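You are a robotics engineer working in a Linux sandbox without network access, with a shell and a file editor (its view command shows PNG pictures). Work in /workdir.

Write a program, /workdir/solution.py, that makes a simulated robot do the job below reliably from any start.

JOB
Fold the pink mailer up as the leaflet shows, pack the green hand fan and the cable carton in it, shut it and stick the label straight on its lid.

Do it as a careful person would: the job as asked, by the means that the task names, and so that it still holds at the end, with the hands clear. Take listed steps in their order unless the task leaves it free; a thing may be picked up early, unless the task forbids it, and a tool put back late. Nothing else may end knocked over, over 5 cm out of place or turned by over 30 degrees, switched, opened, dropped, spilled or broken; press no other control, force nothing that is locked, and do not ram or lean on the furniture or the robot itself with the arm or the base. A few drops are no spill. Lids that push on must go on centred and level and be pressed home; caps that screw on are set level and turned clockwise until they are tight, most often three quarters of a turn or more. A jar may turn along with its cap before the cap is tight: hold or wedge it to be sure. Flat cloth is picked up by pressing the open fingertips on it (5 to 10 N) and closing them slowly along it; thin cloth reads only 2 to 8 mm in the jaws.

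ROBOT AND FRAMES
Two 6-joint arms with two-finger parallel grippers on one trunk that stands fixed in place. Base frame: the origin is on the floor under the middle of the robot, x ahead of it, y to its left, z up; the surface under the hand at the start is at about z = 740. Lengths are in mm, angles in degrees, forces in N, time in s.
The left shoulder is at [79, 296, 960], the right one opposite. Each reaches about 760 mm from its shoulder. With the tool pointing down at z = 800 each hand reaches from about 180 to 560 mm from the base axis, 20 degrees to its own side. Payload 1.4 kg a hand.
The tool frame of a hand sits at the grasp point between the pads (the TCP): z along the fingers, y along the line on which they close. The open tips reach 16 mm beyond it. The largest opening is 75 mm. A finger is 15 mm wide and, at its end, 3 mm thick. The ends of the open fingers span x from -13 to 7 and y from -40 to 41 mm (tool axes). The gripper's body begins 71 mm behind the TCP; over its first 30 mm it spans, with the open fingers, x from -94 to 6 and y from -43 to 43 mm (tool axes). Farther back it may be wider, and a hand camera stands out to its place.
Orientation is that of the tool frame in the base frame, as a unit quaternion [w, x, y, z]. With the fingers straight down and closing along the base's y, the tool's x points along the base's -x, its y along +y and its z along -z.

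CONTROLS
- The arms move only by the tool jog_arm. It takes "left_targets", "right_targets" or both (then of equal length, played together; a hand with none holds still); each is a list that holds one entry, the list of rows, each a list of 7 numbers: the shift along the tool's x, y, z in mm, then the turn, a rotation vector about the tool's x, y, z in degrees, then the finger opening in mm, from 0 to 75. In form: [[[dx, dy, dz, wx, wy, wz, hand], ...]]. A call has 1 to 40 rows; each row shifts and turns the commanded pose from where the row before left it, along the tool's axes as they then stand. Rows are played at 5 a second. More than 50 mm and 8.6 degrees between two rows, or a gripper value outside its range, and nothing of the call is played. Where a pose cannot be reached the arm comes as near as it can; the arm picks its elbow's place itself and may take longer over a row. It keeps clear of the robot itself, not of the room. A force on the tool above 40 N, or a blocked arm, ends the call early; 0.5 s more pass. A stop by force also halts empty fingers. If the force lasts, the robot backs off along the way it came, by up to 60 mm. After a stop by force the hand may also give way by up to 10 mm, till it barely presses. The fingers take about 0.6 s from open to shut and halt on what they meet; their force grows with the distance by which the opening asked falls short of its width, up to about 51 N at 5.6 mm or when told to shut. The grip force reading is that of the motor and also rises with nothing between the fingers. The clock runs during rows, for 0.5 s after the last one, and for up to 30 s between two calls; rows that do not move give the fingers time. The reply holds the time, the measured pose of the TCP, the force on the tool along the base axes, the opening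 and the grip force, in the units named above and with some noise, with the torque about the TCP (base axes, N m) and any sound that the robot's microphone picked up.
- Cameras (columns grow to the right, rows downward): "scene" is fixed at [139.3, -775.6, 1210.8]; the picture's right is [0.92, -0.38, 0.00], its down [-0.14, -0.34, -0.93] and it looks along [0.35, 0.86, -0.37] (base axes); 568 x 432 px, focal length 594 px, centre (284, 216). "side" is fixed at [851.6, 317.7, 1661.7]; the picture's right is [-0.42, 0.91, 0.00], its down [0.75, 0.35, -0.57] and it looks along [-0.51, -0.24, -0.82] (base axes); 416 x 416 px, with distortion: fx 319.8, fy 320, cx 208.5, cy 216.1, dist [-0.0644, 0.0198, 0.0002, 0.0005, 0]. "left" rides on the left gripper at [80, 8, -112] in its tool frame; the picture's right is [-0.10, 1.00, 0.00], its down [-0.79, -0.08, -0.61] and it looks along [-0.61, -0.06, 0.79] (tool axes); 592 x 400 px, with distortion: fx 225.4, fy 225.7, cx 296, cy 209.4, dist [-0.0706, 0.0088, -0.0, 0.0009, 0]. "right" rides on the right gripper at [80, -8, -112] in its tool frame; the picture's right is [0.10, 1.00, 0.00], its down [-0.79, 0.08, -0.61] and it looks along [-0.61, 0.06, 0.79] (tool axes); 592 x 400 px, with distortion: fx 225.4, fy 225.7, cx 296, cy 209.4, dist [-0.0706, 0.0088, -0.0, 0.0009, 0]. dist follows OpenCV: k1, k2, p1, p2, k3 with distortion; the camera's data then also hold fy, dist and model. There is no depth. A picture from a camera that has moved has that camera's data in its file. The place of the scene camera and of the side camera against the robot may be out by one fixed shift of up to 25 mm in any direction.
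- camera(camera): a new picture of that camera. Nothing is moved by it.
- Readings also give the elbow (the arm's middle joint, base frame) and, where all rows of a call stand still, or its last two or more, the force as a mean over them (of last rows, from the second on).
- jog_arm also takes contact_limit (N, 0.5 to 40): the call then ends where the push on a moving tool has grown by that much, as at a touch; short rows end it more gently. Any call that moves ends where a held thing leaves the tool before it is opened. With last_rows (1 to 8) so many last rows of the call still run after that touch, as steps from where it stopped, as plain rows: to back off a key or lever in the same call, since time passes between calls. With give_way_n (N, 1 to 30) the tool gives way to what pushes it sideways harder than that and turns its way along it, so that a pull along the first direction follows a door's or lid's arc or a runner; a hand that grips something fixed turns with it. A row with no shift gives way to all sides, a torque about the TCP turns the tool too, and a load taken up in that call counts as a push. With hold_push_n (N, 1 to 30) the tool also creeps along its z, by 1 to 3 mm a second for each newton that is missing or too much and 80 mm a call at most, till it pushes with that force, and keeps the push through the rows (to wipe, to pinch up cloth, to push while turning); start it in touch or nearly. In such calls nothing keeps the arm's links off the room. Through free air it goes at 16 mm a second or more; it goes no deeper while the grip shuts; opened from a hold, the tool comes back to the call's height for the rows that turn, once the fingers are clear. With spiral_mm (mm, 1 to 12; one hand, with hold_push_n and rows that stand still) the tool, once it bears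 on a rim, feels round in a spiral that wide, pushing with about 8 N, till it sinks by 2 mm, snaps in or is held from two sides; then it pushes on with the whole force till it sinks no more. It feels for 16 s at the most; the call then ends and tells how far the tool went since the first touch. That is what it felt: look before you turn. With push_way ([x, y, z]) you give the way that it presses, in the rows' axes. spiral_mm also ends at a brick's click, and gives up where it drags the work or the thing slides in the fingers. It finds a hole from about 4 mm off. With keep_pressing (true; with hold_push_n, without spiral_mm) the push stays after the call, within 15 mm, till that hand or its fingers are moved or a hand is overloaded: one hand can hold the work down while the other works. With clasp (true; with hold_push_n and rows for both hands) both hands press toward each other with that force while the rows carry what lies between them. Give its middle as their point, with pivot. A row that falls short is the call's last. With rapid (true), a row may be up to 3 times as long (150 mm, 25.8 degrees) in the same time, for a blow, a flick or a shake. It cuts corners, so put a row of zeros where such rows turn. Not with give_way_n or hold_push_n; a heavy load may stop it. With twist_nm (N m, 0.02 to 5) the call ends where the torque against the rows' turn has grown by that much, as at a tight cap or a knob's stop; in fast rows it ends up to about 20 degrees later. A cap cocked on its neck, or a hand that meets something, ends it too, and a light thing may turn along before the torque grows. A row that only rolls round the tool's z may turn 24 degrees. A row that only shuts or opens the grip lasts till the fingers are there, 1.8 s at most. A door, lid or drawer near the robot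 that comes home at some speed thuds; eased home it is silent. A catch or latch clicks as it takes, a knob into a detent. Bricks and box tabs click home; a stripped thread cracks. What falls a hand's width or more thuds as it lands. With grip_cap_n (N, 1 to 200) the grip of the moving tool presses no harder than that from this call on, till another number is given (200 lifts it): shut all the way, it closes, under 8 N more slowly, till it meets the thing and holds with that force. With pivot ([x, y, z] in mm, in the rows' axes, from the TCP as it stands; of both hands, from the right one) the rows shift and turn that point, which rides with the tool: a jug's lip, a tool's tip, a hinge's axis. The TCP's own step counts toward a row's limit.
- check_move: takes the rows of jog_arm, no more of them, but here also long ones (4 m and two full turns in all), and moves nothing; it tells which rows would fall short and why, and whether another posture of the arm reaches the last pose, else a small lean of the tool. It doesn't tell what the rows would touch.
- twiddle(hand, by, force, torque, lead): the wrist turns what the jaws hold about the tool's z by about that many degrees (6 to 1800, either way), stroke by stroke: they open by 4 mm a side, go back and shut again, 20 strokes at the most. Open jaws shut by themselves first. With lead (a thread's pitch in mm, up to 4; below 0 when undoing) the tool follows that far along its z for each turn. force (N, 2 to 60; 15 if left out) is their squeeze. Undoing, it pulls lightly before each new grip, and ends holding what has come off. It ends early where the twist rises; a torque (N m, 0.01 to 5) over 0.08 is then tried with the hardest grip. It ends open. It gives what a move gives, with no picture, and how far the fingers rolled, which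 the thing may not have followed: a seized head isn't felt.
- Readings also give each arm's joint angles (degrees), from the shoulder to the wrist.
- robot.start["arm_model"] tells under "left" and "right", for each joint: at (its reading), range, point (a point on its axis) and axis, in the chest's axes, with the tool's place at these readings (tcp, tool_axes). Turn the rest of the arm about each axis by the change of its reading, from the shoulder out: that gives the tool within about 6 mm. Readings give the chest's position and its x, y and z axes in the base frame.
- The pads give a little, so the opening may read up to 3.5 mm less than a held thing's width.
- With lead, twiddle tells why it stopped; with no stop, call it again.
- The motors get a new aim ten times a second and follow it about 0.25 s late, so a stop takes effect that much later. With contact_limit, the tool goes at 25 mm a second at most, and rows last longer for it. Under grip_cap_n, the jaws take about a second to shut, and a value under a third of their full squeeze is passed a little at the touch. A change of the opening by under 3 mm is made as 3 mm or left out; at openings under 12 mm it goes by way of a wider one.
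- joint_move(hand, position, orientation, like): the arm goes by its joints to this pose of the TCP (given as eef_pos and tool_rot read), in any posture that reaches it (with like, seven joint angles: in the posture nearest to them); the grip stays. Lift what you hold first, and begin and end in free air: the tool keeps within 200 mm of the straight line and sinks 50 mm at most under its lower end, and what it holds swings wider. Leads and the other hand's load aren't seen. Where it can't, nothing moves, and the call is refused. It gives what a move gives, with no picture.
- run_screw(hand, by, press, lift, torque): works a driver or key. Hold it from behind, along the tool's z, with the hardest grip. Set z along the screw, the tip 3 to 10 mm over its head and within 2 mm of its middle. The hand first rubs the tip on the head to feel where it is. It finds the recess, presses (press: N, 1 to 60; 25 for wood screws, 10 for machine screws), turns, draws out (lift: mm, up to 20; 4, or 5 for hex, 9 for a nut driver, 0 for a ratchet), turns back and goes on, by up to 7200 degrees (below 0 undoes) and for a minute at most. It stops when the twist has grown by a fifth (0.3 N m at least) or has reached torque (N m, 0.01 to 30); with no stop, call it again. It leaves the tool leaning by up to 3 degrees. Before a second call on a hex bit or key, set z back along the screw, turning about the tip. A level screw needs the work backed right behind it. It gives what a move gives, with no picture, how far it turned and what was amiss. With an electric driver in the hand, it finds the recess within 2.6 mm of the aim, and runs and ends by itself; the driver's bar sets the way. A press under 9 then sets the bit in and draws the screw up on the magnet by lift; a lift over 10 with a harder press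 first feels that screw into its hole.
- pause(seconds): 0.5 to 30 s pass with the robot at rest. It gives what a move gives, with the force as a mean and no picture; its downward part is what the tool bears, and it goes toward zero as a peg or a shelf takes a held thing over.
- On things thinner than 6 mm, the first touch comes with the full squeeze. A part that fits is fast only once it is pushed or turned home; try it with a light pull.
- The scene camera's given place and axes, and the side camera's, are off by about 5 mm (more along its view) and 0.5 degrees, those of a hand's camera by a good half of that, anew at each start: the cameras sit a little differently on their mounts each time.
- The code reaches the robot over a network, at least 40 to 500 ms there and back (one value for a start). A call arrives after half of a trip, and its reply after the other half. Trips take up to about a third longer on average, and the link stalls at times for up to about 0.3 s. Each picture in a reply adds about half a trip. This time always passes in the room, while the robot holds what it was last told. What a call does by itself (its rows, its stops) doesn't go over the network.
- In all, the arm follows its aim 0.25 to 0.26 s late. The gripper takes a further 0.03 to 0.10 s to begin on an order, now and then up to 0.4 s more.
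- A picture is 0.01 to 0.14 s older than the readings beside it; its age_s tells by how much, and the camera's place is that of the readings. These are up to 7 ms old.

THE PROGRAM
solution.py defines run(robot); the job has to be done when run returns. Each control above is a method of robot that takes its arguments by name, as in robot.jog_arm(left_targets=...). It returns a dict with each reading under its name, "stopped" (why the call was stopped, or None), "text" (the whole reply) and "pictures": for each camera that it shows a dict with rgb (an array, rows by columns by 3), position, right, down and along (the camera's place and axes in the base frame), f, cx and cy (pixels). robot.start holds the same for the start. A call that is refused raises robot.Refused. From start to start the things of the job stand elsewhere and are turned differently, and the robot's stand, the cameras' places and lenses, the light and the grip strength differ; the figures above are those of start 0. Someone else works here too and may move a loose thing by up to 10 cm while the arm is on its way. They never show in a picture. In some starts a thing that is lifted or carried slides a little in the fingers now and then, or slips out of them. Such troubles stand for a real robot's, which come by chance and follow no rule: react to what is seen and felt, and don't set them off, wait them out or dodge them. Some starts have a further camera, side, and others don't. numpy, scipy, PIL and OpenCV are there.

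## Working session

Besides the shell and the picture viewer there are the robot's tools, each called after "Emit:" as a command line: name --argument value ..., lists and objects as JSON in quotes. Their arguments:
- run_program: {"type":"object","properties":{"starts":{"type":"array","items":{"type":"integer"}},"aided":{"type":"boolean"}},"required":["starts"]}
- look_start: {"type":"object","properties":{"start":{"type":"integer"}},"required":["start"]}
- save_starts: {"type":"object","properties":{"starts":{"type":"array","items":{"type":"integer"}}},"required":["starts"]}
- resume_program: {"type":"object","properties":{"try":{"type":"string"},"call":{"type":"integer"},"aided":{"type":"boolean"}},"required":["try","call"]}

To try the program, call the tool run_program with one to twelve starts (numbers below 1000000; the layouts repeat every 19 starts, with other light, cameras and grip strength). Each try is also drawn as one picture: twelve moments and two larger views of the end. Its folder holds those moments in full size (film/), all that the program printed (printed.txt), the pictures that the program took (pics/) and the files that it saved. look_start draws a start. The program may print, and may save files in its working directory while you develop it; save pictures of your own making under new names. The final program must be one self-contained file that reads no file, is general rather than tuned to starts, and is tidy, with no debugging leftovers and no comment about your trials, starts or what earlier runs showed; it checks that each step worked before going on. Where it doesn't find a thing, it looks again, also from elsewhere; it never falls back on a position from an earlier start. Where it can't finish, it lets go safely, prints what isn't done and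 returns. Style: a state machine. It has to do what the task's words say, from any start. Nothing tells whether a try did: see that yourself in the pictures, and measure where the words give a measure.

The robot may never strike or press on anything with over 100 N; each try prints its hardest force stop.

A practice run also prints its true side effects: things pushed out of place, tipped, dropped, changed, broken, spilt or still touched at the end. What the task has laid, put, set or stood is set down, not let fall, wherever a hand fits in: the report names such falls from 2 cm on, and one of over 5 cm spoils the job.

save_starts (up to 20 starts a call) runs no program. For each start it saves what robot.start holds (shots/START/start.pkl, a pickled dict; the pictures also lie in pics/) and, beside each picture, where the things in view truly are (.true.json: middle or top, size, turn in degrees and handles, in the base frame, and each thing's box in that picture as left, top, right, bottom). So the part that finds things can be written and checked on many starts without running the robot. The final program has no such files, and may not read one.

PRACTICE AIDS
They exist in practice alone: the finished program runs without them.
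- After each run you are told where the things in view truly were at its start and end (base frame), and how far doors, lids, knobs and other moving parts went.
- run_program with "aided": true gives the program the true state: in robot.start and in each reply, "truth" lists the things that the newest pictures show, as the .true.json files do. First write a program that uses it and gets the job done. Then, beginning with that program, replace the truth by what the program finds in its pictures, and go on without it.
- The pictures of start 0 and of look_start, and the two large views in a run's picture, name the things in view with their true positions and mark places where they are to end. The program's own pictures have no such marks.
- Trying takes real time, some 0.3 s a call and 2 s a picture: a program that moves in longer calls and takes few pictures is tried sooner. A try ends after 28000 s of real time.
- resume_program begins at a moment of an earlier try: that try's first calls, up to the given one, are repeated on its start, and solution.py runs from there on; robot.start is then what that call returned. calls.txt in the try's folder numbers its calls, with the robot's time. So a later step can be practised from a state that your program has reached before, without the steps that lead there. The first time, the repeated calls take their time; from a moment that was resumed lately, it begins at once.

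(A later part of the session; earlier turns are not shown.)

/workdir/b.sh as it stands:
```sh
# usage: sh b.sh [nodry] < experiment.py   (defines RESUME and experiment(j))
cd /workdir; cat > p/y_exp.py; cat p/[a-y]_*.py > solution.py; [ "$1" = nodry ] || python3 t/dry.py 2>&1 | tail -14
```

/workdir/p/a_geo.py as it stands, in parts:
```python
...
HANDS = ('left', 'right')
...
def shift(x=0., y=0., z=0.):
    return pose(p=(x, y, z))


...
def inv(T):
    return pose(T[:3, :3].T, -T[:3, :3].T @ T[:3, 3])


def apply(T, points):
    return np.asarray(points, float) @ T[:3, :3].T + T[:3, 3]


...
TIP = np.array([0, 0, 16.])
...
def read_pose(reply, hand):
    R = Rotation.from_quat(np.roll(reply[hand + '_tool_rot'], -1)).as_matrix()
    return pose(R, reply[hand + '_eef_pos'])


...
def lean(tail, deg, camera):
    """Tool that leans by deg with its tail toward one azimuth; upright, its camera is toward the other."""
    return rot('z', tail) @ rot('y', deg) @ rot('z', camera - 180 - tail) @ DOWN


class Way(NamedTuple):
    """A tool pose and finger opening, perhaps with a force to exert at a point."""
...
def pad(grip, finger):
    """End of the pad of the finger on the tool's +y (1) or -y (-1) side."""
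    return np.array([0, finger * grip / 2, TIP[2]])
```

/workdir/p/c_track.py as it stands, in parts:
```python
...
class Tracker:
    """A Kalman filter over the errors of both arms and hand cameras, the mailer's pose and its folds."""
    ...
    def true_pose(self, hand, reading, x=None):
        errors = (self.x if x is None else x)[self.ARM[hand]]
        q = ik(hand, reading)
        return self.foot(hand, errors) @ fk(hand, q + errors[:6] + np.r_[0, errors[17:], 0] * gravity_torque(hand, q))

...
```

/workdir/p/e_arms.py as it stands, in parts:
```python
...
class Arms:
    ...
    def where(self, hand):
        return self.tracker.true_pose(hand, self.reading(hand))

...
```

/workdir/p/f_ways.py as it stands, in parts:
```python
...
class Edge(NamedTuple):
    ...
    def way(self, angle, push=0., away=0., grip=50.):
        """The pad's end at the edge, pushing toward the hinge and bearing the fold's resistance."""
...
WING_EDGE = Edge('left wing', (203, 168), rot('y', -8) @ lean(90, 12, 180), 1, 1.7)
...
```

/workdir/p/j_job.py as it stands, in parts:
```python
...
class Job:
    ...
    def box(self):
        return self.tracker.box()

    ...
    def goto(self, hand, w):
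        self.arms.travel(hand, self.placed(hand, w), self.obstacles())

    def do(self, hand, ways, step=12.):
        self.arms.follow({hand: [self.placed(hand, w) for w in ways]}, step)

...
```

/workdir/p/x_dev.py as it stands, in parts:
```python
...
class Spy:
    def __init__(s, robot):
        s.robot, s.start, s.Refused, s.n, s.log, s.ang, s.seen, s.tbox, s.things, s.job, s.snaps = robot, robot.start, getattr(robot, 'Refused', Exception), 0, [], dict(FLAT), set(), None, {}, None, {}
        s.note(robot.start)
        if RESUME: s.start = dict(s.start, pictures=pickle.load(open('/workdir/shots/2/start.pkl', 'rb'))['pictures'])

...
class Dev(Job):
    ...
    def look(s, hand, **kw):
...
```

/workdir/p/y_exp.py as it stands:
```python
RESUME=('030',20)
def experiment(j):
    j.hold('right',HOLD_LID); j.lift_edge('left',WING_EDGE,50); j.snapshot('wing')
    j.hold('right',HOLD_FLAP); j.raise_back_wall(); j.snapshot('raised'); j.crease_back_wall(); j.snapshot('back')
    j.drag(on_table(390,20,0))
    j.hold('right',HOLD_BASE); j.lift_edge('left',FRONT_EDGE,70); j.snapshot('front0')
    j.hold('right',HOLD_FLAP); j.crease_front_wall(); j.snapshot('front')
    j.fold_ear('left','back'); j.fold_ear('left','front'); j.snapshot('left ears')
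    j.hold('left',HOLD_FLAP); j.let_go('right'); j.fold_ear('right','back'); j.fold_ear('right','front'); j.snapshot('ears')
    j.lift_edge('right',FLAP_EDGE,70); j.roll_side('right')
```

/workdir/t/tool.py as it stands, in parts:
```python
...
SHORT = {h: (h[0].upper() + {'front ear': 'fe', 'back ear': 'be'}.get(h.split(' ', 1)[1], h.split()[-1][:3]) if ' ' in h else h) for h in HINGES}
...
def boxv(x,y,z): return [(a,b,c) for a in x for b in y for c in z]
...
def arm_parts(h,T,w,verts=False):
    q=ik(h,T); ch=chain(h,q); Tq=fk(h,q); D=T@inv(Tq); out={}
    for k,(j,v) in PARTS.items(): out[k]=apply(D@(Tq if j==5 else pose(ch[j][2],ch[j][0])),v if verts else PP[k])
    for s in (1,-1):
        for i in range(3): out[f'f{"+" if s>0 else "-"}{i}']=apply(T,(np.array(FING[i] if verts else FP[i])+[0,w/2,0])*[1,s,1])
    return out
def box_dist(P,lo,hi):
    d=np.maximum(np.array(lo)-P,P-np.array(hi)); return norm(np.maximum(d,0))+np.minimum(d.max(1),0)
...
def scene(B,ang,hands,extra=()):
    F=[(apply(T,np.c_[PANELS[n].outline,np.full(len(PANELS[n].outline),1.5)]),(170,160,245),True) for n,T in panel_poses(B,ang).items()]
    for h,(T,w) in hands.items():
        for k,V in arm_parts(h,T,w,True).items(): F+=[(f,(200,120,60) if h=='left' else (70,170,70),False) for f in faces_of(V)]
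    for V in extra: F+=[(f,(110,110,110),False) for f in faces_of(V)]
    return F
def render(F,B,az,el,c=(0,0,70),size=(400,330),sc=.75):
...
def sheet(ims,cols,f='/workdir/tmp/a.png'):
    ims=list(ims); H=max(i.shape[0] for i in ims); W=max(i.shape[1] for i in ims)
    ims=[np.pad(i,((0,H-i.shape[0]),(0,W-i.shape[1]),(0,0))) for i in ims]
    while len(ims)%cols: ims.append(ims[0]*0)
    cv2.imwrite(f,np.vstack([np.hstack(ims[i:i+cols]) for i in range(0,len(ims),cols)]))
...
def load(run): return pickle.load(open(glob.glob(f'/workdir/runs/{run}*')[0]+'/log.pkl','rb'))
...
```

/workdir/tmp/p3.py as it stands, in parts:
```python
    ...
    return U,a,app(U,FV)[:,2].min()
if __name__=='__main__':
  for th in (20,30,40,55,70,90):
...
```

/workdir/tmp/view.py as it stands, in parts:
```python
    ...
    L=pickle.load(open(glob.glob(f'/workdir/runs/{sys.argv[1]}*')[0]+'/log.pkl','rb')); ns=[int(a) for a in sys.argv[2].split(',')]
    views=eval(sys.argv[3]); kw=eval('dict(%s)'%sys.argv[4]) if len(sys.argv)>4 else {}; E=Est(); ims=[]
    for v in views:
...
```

Emit:
resume_program --try "runs/030_start2" --call 20 --aided true

```text
start 2: the program ran to its end; ended at 130 s after 36 calls; force stops 0; side effects: none; picture: runs/032_start2/film.png
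truly, at the start (base frame, mm): pink mailer middle [318.0, -10.0, 741.0], turned -92.0 degrees; green hand fan middle [248.0, 391.0, 761.0], turned -166.0 degrees; pink mailer inside top [322.0, -10.0, 743.0], turned -92.0 degrees; cable carton middle [532.0, 304.0, 749.0], turned -173.0 degrees; label middle [503.0, -377.0, 815.0], turned -97.0 degrees; pink mailer left inner wall middle [325.0, 222.0, 741.0], turned to 0.0 degrees (shut 90.0, open 0.0); pink mailer left wall top middle [324.0, 182.0, 741.0], turned to 0.0 degrees (shut 90.0, open 0.0); pink mailer left outer wall middle [322.0, 141.0, 741.0], turned to 0.0 degrees (shut 90.0, open 0.0); pink mailer left back ear middle [420.0, 125.0, 741.0], turned to 0.0 degrees (shut 90.0, open 0.0); pink mailer right front ear middle [216.0, -144.0, 741.0], turned to -0.0 degrees (shut 90.0, open 0.0); pink mailer right outer wall middle [313.0, -160.0, 741.0], turned to -0.0 degrees (shut 90.0, open 0.0); pink mailer left front ear middle [224.0, 131.0, 741.0], turned to -0.0 degrees (shut 90.0, open 0.0); pink mailer front wall middle [219.0, -7.0, 741.0], turned to 0.0 degrees (shut 90.0, open 0.0); pink mailer right wall top middle [312.0, -201.0, 741.0], turned to 0.0 degrees (shut 90.0, open 0.0); pink mailer right back ear middle [412.0, -150.0, 741.0], turned to 0.0 degrees (shut 90.0, open 0.0); pink mailer right inner wall middle [311.0, -242.0, 741.0], turned to 0.0 degrees (shut 90.0, open 0.0)
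truly, at the end (base frame, mm): pink mailer middle [355.0, 11.0, 741.0], turned -87.0 degrees; green hand fan middle [248.0, 391.0, 761.0], turned -166.0 degrees; pink mailer inside top [359.0, 11.0, 743.0], turned -87.0 degrees; cable carton middle [537.0, 202.0, 749.0], turned -173.0 degrees; label middle [503.0, -377.0, 815.0], turned -97.0 degrees; pink mailer right outer wall middle [364.0, -140.0, 742.0], turned to 0.0 degrees (shut 90.0, open 0.0); pink mailer left front ear middle [249.0, 142.0, 742.0], turned to 0.0 degrees (shut 90.0, open 0.0); pink mailer right front ear middle [265.0, -132.0, 742.0], turned to 1.1 degrees (shut 90.0, open 0.0); pink mailer right wall top middle [366.0, -181.0, 742.0], turned to -0.0 degrees (shut 90.0, open 0.0); pink mailer right back ear middle [443.0, -122.0, 773.0], turned to -1.2 degrees (shut 90.0, open 0.0); pink mailer front wall middle [256.0, 5.0, 742.0], turned to 0.0 degrees (shut 90.0, open 0.0); pink mailer left outer wall middle [345.0, 162.0, 742.0], turned to 0.0 degrees (shut 90.0, open 0.0); pink mailer right inner wall middle [368.0, -221.0, 742.0], turned to 0.0 degrees (shut 90.0, open 0.0); pink mailer left wall top middle [343.0, 202.0, 742.0], turned to -0.1 degrees (shut 90.0, open 0.0); pink mailer back wall middle [435.0, 16.0, 774.0], turned to 60.3 degrees (shut 90.0, open 0.0); pink mailer left inner wall middle [341.0, 242.0, 742.0], turned to 0.1 degrees (shut 90.0, open 0.0)
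truly, parts that move: pink mailer left inner wall turns from 90 (shut) to 0 (open) degrees: 0 at the start, 0 to 0.3 on the way, 0.1 at the end; pink mailer left wall top turns from 90 (shut) to 0 (open) degrees: 0 at the start, -0.1 to 0.2 on the way, -0.1 at the end; pink mailer left outer wall turns from 90 (shut) to 0 (open) degrees: 0 at the start, 0 to 0 on the way, 0 at the end; pink mailer left back ear turns from 90 (shut) to 0 (open) degrees: 0 at the start, -1.2 to 0 on the way, -1.2 at the end; pink mailer right front ear turns from 90 (shut) to 0 (open) degrees: -0 at the start, -0 to 1.7 on the way, 1.1 at the end; pink mailer right outer wall turns from 90 (shut) to 0 (open) degrees: -0 at the start, -0.1 to 1.7 on the way, 0 at the end; pink mailer left front ear turns from 90 (shut) to 0 (open) degrees: -0 at the start, -0 to -0 on the way, 0 at the end; pink mailer front wall turns from 90 (shut) to 0 (open) degrees: 0 at the start, 0 to 0 on the way, 0 at the end
#22 hold r[193 -85   1] e[53 30 54] F[ 3  1 16] w0  box[331, 8, 742, -1, 0]
#25 edge l[200 135   8] e[ 5 45 -3] F[-3  8  3] w51  box[331, 8, 742, -1, 0]
#26 lifted l[196 103  50] e[-1  2 -4] F[1 0 0] w50 Lwin=3 box[331, 8, 742, -1, 0]
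#28 off l[200 156  52] e[-2 -1 -6] F[ 0  0 -1] w50 Lwin=3 box[331, 8, 742, -1, 0]
== wing @28 t=51 Lwin=3 box[331, 8, 742, -1, 0]
#31 hold r[  -4 -174    1] e[45 43 34] F[ 0  3 21] w0  box[331, 8, 741, -1, 0]
#34 under l[207 121  19] e[ 3 14 -7] F[-5  1  0] w40 Lwin=20 box[332, 8, 743, -1, 1]
#35 pinch l[205 119  24] e[ 1 -1  4] F[-3 -1  1] w3 Lwin=42 box[331, 8, 744, -1, 1]
#36 raised l[ 93 122 139] e[ 0  2 -3] F[ 1 -1  2] w3 back=55 lid=12 Lwin=41 box[318, 8, 745, 3, 2]
#38 off l[171 150 122] e[ 0 -1 -2] F[ 5  1 -1] w40 back=18 Lwin=20 box[319, 8, 741, 2, 0]
== raised @38 t=76 back=18 Lwin=20 box[319, 8, 741, 2, 0]
#41 over l[-50  52  72] e[17 -8 18] F[ 2  4 12] w0 back=140 lid=20 tuck=-9 Lwin=20 Rbe=-6 box[319, 8, 741, 3, 0]
#43 off l[161 189 157] e[-1 -1  1] F[-2 -2  0] w0 back=69 lid=20? Lwin=20 box[319, 8, 741, 3, 0]
== back @43 t=98 back=69 lid=20? Lwin=20 box[319, 8, 741, 3, 0]
lag {'left': array([-19.4,  -1.6,  -0. ]), 'right': array([-16.6,  -4.4,  -0. ])}
#53 drag l[ 58 221  33] e[-3  1 -2] F[-1  0 -1] w0  box[354, 10, 741, 3, 0]
#55 hold r[-23 -95   2] e[52 46 37] F[ 0  0 18] w0  box[354, 10, 741, 3, 0]
  NOTE 56 ["stopped in row 11 (left hand): the arm was blocked (arm near the robot's body); the commanded pose is now the measured one"]
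TROUBLE 56 the move was stopped: stopped in row 11 (left hand): the arm was blocked (arm near the robot's body); the commanded pose is now the measured one ['experiment', 'lift_edge', 'goto', 'travel', 'play']
== end @56 t=129 back=60 lid=20? Lwin=19? box[355, 11, 741, 3, 0]
```

```bash
cd /workdir/t; cat > lg.py <<'E'
from tool import *
def states(run):
    L=load(run); t=Tracker(pickle.load(open('/workdir/shots/2/start.pkl','rb'))); r=None
    for l in L:
        t.x=l['x']; r=l['arms'] or l['r']; l['T']={h:t.true_pose(h,read_pose(r,h)) for h in HANDS}; l['w']={h:r[h+'_width'] for h in HANDS}; l['B']=t.box(); l['rd']=r
    return {l['n']:l for l in L}
if __name__=='__main__':
    S=states(sys.argv[1]); ns=eval('[%s]'%sys.argv[2])
    if sys.argv[3]=='pic':
        ims=[]
        for n in ns:
            if S[n]['call']=='camera':
                im=list(S[n]['r']['pictures'].values())[0]['rgb'][...,::-1].copy(); cv2.putText(im,str(n),(4,16),0,.6,(0,255,255),2); ims.append(cv2.resize(im,None,fx=float(sys.argv[5]),fy=float(sys.argv[5]),interpolation=cv2.INTER_AREA))
        sheet(ims,int(sys.argv[4]))
    elif sys.argv[3]=='txt':
        for n in ns:
            l=S[n]; print(n,l['call'],'%.1f'%l['rd']['time_s'],*[f"{h[0]}{apply(inv(l['B'])@l['T'][h],TIP).round()}" for h in HANDS],*[f"{SHORT[k]}={v:.0f}" for k,v in l['ang'].items() if abs(v)>2 and k in l['seen']],l['tbox'],l['x'][42:45])
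    else:
        kw=eval('dict(%s)'%sys.argv[4]) if len(sys.argv)>4 else {}; ims=[]
        for v in eval(sys.argv[3]):
            for n in ns:
                l=S[n]; im=render(scene(l['B'],l['ang'],{h:(l['T'][h],l['w'][h]) for h in HANDS},[boxv((50,150),(-450,450),(870,920))]),l['B'],*v,**kw); cv2.putText(im,str(n),(4,14),0,.5,(0,0,0),1); ims.append(im)
        sheet(ims,len(ns))
E
python3 lg.py 032 24,25,26,*range\(42,57\) txt; python3 - <<'E'
from lg import *
S=states('032'); print(S[56]['rd']['left_joint angles'],S[56]['rd']['left_eef_pos'],S[55]['rd']['left_joint angles']); P=arm_parts('left',S[56]['T']['left'],50)
print({k:round(box_dist(V,(-200,-450,870),(150,450,920)).min()) for k,V in P.items()})
E
```

```text
24 camera 40.5 l[203. 150.  34.] r[193. -85.   1.] [331.0, 8.0, 742.0, -1.0, 0] [322.7  11.   -1. ]
25 jog_arm 44.5 l[200. 135.   8.] r[192. -85.   1.] [331.0, 8.0, 742.0, -1.0, 0] [323.3  10.8  -0.9]
26 jog_arm 48.2 l[196. 103.  50.] r[192. -85.   1.] Lwin=3 [331.0, 8.0, 742.0, -1.0, 0] [323.3  10.8  -0.9]
42 jog_arm 98.4 l[161. 189. 157.] r[  -1. -173.    1.] back=69 Lwin=20 [319.0, 8.0, 741.0, 3.0, 0] [310.6  10.5   2. ]
43 camera 98.4 l[161. 189. 157.] r[  -1. -173.    1.] back=69 Lwin=20 [319.0, 8.0, 741.0, 3.0, 0] [310.6  10.5   2. ]
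44 jog_arm 103.4 l[  2. 213.  31.] r[  -2. -174.    1.] Lwin=20 [319.0, 8.0, 741.0, 2.0, 0] [310.7  10.8   2.1]
45 camera 103.4 l[  2. 213.  31.] r[  -2. -174.    1.] Lwin=20 [319.0, 8.0, 741.0, 2.0, 0] [310.7  10.8   2.1]
46 jog_arm 106.3 l[ -0. 215.  30.] r[  -4. -174.   31.] [319.0, 8.0, 741.0, 2.0, 0] [310.9  10.6   2.1]
47 jog_arm 109.4 l[ -1. 215.  30.] r[  -0. -214.   31.] Lwin=20 [319.0, 8.0, 741.0, 2.0, 0] [310.9  10.6   2.1]
48 camera 109.4 l[ -1. 215.  30.] r[  -0. -214.   31.] Lwin=20 [319.0, 8.0, 741.0, 2.0, 0] [310.9  10.6   2.1]
49 jog_arm 114.9 l[107. 222.   6.] r[  88. -205.    6.] Lwin=19 [359.0, 12.0, 741.0, 3.0, 0] [310.5  11.    2.2]
50 jog_arm 116.6 l[ 92. 222.   5.] r[  79. -208.    6.] Lwin=19 [354.0, 10.0, 741.0, 3.0, 0] [310.5  11.    2.2]
51 jog_arm 118.2 l[ 90. 223.  33.] r[  76. -209.   33.] Lwin=19 [354.0, 10.0, 741.0, 3.0, 0] [310.5  11.    2.2]
52 camera 118.2 l[ 90. 223.  33.] r[  76. -209.   33.] Lwin=19 [354.0, 10.0, 741.0, 3.0, 0] [310.5  11.    2.2]
53 camera 118.2 l[ 59. 221.  33.] r[  37. -210.   33.] Lwin=19 [354.0, 10.0, 741.0, 3.0, 0] [345.7  12.8   3.2]
54 jog_arm 122.6 l[ 58. 221.  33.] r[-21. -94.  28.] Lwin=19 [354.0, 10.0, 741.0, 3.0, 0] [345.8  13.    3.1]
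55 jog_arm 125.9 l[ 59. 221.  33.] r[-23. -95.   2.] Lwin=19 [354.0, 10.0, 741.0, 3.0, 0] [345.8  13.    3.1]
56 jog_arm 129.4 l[-84.  95.  37.] r[-18. -89.   8.] back=60 [355.0, 11.0, 741.0, 3.0, 0] [345.8  13.    3.1]
[51.9, 16.2, 0.0, 131.1, 21.0, 89.8, -27.3] [252.7, 85.9, 796.5] [10.6, 20.3, 0.0, 127.4, 14.9, 76.3, -56.1]
{'rail': 47, 'barrel': 64, 'boom': 71, 'cam': 54, 'yawm': 95, 'pitch': 96, 'fore': 130, 'f+0': 140, 'f+1': 127, 'f+2': 121, 'f-0': 98, 'f-1': 70, 'f-2': 53}
```

View /workdir/runs/032_start2/film.png

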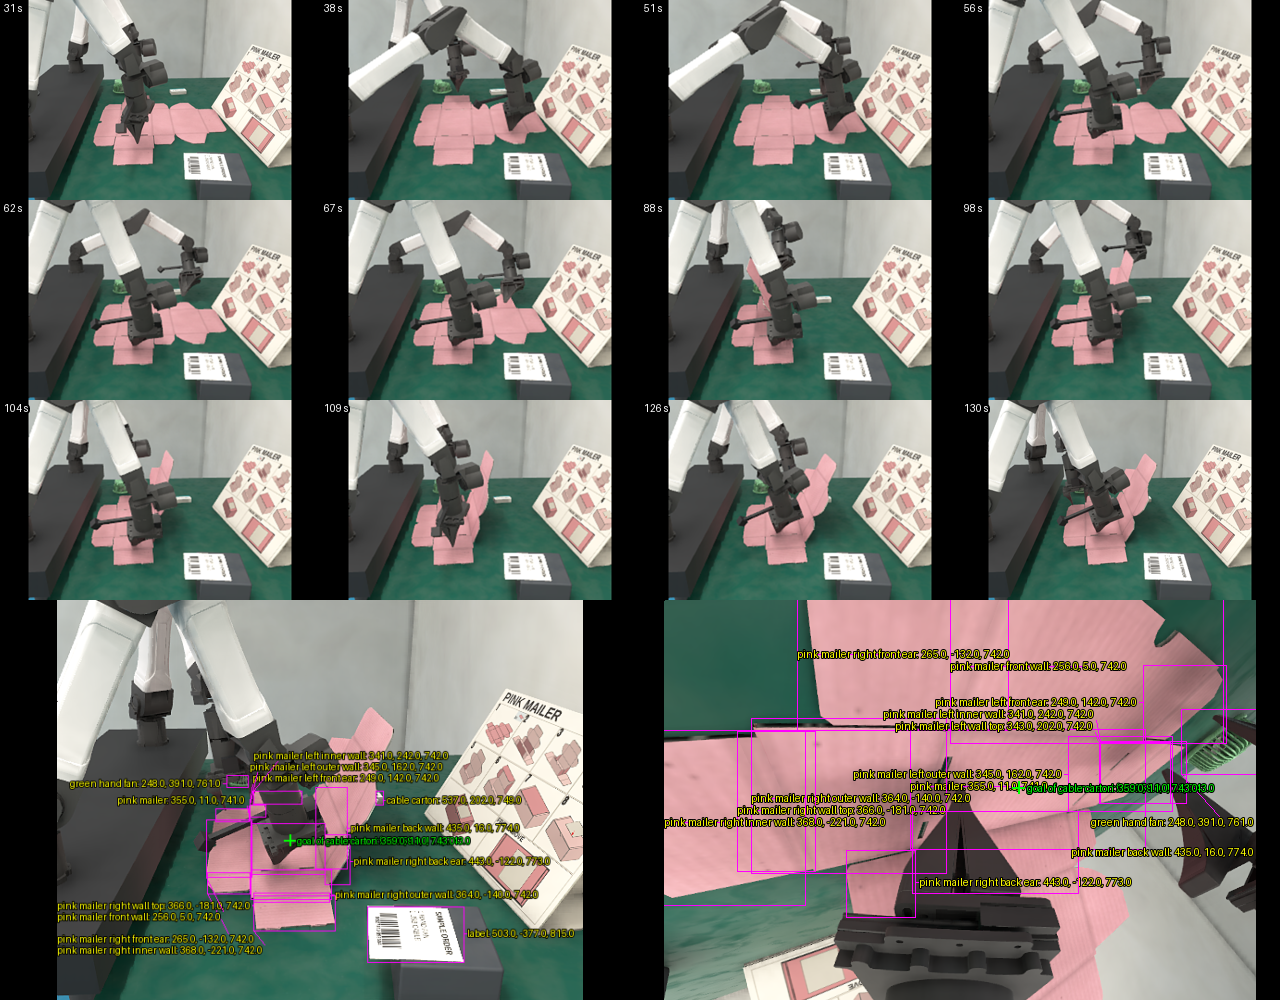

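```bash
cd /workdir; sh b.sh <<'E'
RESUME=('032',22)
def experiment(j):
    h='left'
    for name,e,push in (('tilt8',WING_EDGE,9),('tilt8 push12',WING_EDGE,12),('tilt0',WING_EDGE._replace(tool=lean(90,12,180),spot=(200,168)),9)):
        j.goto(h, Way(shift(z=28) @ e.way(0, away=8).pose, 50)); j.look(h)
        j.do(h,[Way(shift(z=12) @ e.way(0, away=6).pose, 50), e.way(0, away=5)],8); o=[]
        pr=lambda a:o.append(f"{a}:{j.robot.ang['left wing']:.0f} {(apply(inv(j.box)@j.arms.where(h),pad(50,1))-e.way(a).point).round().astype(int)}")
        pr(0)
        for a in (0,2,5,8,12,16,20):
            j.do(h,[e.way(a,push)],8); pr(a)
        print(name,*o)
        j.do(h,[e.way(12,1),Way(e.way(5,away=18).pose,50)])
        j.do(h,[way((203,185,30),e.tool,50,pad(50,1)),way((203,158,30),e.tool,50,pad(50,1)),way((203,158,2),e.tool,50,pad(50,1),(0,0,-3)),way((203,158,30),e.tool,50,pad(50,1))])
E
```

```text
tilt8 0:0 [0 5 0] 0:0 [0 0 0] 2:0 [0 0 0] 5:0 [0 0 0] 8:0 [0 0 0] 12:0 [0 0 0] 16:0 [0 0 0] 20:0 [0 0 0]
tilt8 push12 0:0 [0 5 0] 0:0 [0 0 0] 2:0 [0 0 0] 5:0 [0 0 0] 8:0 [0 0 0] 12:0 [0 0 0] 16:0 [0 0 0] 20:0 [0 0 0]
tilt0 0:0 [0 5 0] 0:0 [0 0 0] 2:0 [0 0 0] 5:0 [0 0 0] 8:0 [0 0 0] 12:0 [0 0 0] 16:0 [0 0 0] 20:0 [0 0 0]
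dry done, t=45
```

Emit:
resume_program --try "runs/032_start2" --call 22 --aided true

```text
start 2: the program ran to its end; ended at 95 s after 36 calls; force stops 0; side effects: mb lid is still touched; picture: runs/033_start2/film.png
truly, at the start (base frame, mm): pink mailer middle [318.0, -10.0, 741.0], turned -92.0 degrees; green hand fan middle [248.0, 391.0, 761.0], turned -166.0 degrees; pink mailer inside top [322.0, -10.0, 743.0], turned -92.0 degrees; cable carton middle [532.0, 304.0, 749.0], turned -173.0 degrees; label middle [503.0, -377.0, 815.0], turned -97.0 degrees; pink mailer left inner wall middle [325.0, 222.0, 741.0], turned to 0.0 degrees (shut 90.0, open 0.0); pink mailer left wall top middle [324.0, 182.0, 741.0], turned to 0.0 degrees (shut 90.0, open 0.0); pink mailer left outer wall middle [322.0, 141.0, 741.0], turned to 0.0 degrees (shut 90.0, open 0.0); pink mailer left back ear middle [420.0, 125.0, 741.0], turned to 0.0 degrees (shut 90.0, open 0.0); pink mailer right front ear middle [216.0, -144.0, 741.0], turned to -0.0 degrees (shut 90.0, open 0.0); pink mailer right outer wall middle [313.0, -160.0, 741.0], turned to -0.0 degrees (shut 90.0, open 0.0); pink mailer left front ear middle [224.0, 131.0, 741.0], turned to -0.0 degrees (shut 90.0, open 0.0); pink mailer front wall middle [219.0, -7.0, 741.0], turned to 0.0 degrees (shut 90.0, open 0.0); pink mailer right wall top middle [312.0, -201.0, 741.0], turned to 0.0 degrees (shut 90.0, open 0.0); pink mailer right back ear middle [412.0, -150.0, 741.0], turned to 0.0 degrees (shut 90.0, open 0.0); pink mailer right inner wall middle [311.0, -242.0, 741.0], turned to 0.0 degrees (shut 90.0, open 0.0)
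truly, at the end (base frame, mm): pink mailer middle [331.0, 3.0, 742.0], turned -91.0 degrees; green hand fan middle [248.0, 391.0, 761.0], turned -166.0 degrees; pink mailer inside top [335.0, 3.0, 743.0], turned -91.0 degrees; cable carton middle [532.0, 304.0, 749.0], turned -173.0 degrees; label middle [503.0, -377.0, 815.0], turned -97.0 degrees; pink mailer right lid wing middle [524.0, -133.0, 742.0], turned to 0.2 degrees (shut 90.0, open 0.0); pink mailer left lid wing middle [530.0, 128.0, 741.0], turned to -0.0 degrees (shut 90.0, open 0.0); pink mailer lid middle [527.0, -2.0, 741.0], turned to 0.0 degrees (shut 90.0, open 0.0); pink mailer right back ear middle [425.0, -137.0, 742.0], turned to 0.1 degrees (shut 90.0, open 0.0); pink mailer left back ear middle [432.0, 138.0, 742.0], turned to 0.0 degrees (shut 90.0, open 0.0); pink mailer back wall middle [430.0, 0.0, 741.0], turned to -0.0 degrees (shut 90.0, open 0.0); pink mailer tuck flap middle [621.0, -5.0, 742.0], turned to 0.2 degrees (shut 90.0, open 0.0); pink mailer right outer wall middle [327.0, -148.0, 742.0], turned to 0.0 degrees (shut 90.0, open 0.0); pink mailer left outer wall middle [335.0, 154.0, 742.0], turned to -0.0 degrees (shut 90.0, open 0.0); pink mailer left wall top middle [336.0, 194.0, 742.0], turned to -0.1 degrees (shut 90.0, open 0.0); pink mailer right wall top middle [326.0, -189.0, 742.0], turned to -0.2 degrees (shut 90.0, open 0.0)
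truly, parts that move: pink mailer left inner wall turns from 90 (shut) to 0 (open) degrees: 0 at the start, 0 to 0.1 on the way, 0 at the end; pink mailer left wall top turns from 90 (shut) to 0 (open) degrees: 0 at the start, -0.1 to 0 on the way, -0.1 at the end; pink mailer left outer wall turns from 90 (shut) to 0 (open) degrees: 0 at the start, 0 to 0 on the way, -0 at the end; pink mailer left back ear turns from 90 (shut) to 0 (open) degrees: 0 at the start, 0 to 0 on the way, 0 at the end; pink mailer right front ear turns from 90 (shut) to 0 (open) degrees: -0 at the start, -0 to -0 on the way, 0 at the end; pink mailer right outer wall turns from 90 (shut) to 0 (open) degrees: -0 at the start, -0 to -0 on the way, 0 at the end; pink mailer left front ear turns from 90 (shut) to 0 (open) degrees: -0 at the start, -0 to -0 on the way, 0 at the end; pink mailer front wall turns from 90 (shut) to 0 (open) degrees: 0 at the start, 0 to 0 on the way, 0 at the end
tilt8 0:0 [-2  5  3] 0:0 [-2 -9  4] 2:0 [-2 -9  2] 5:3 [-2 -9  2] 8:3 [-2 -9 -1] 12:4 [-2 -8 -5] 16:8 [-2 -8 -4] 20:9 [-2 -7 -8]
tilt8 push12 0:-0 [-3  8  2] 0:0 [ -1 -15   4] 2:0 [  0 -16   2] 5:1 [ -1 -16   0] 8:2 [ -1 -16  -3] 12:4 [ -1 -15  -5] 16:5 [ -1 -14  -8] 20:9 [ -1 -14  -8]
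tilt0 0:-0 [0 7 2] 0:-0 [-1 -8  3] 2:0 [-1 -8  1] 5:6 [ 0 -8  4] 8:6 [ 0 -8  1] 12:6 [ 0 -8 -3] 16:6 [ 0 -7 -7] 20:12 [ 0 -7 -5]
== end @58 t=95  box[331, 3, 742, -1, 0]
```

```bash
cd /workdir && ls -la p t && wc -l p/*.py t/*.py && cat b.sh
```

```text
p:
total 76
drwxr-xr-x  2 agent agent  4096 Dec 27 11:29 .
drwxr-xr-x 10 agent agent  4096 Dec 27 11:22 ..
-rw-r--r--  1 agent agent  6759 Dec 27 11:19 a_geo.py
-rw-r--r--  1 agent agent  2831 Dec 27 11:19 b_mailer.py
-rw-r--r--  1 agent agent 11180 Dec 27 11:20 c_track.py
-rw-r--r--  1 agent agent  5525 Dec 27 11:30 d_plan.py
-rw-r--r--  1 agent agent  4171 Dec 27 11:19 e_arms.py
-rw-r--r--  1 agent agent  4549 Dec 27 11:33 f_ways.py
-rw-r--r--  1 agent agent  7087 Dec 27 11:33 j_job.py
-rw-r--r--  1 agent agent  5147 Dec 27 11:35 x_dev.py
-rw-r--r--  1 agent agent   868 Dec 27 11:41 y_exp.py

t:
total 36
drwxr-xr-x  2 agent agent 4096 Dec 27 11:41 .
drwxr-xr-x 10 agent agent 4096 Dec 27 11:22 ..
-rw-r--r--  1 agent agent 3305 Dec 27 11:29 dry.py
-rw-r--r--  1 agent agent 1477 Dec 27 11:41 lg.py
-rw-r--r--  1 agent agent  990 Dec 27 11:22 o1.py
-rw-r--r--  1 agent agent  622 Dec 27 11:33 o2.py
-rw-r--r--  1 agent agent  782 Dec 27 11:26 o3.py
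-rw-r--r--  1 agent agent 7205 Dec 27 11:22 tool.py
  215 p/a_geo.py
   71 p/b_mailer.py
  232 p/c_track.py
  122 p/d_plan.py
   86 p/e_arms.py
  100 p/f_ways.py
  155 p/j_job.py
   88 p/x_dev.py
   13 p/y_exp.py
   55 t/dry.py
   23 t/lg.py
   17 t/o1.py
    8 t/o2.py
   10 t/o3.py
  107 t/tool.py
 1302 total
# usage: sh b.sh [nodry] < experiment.py   (defines RESUME and experiment(j))
cd /workdir; cat > p/y_exp.py; cat p/[a-y]_*.py > solution.py; [ "$1" = nodry ] || python3 t/dry.py 2>&1 | tail -14
```

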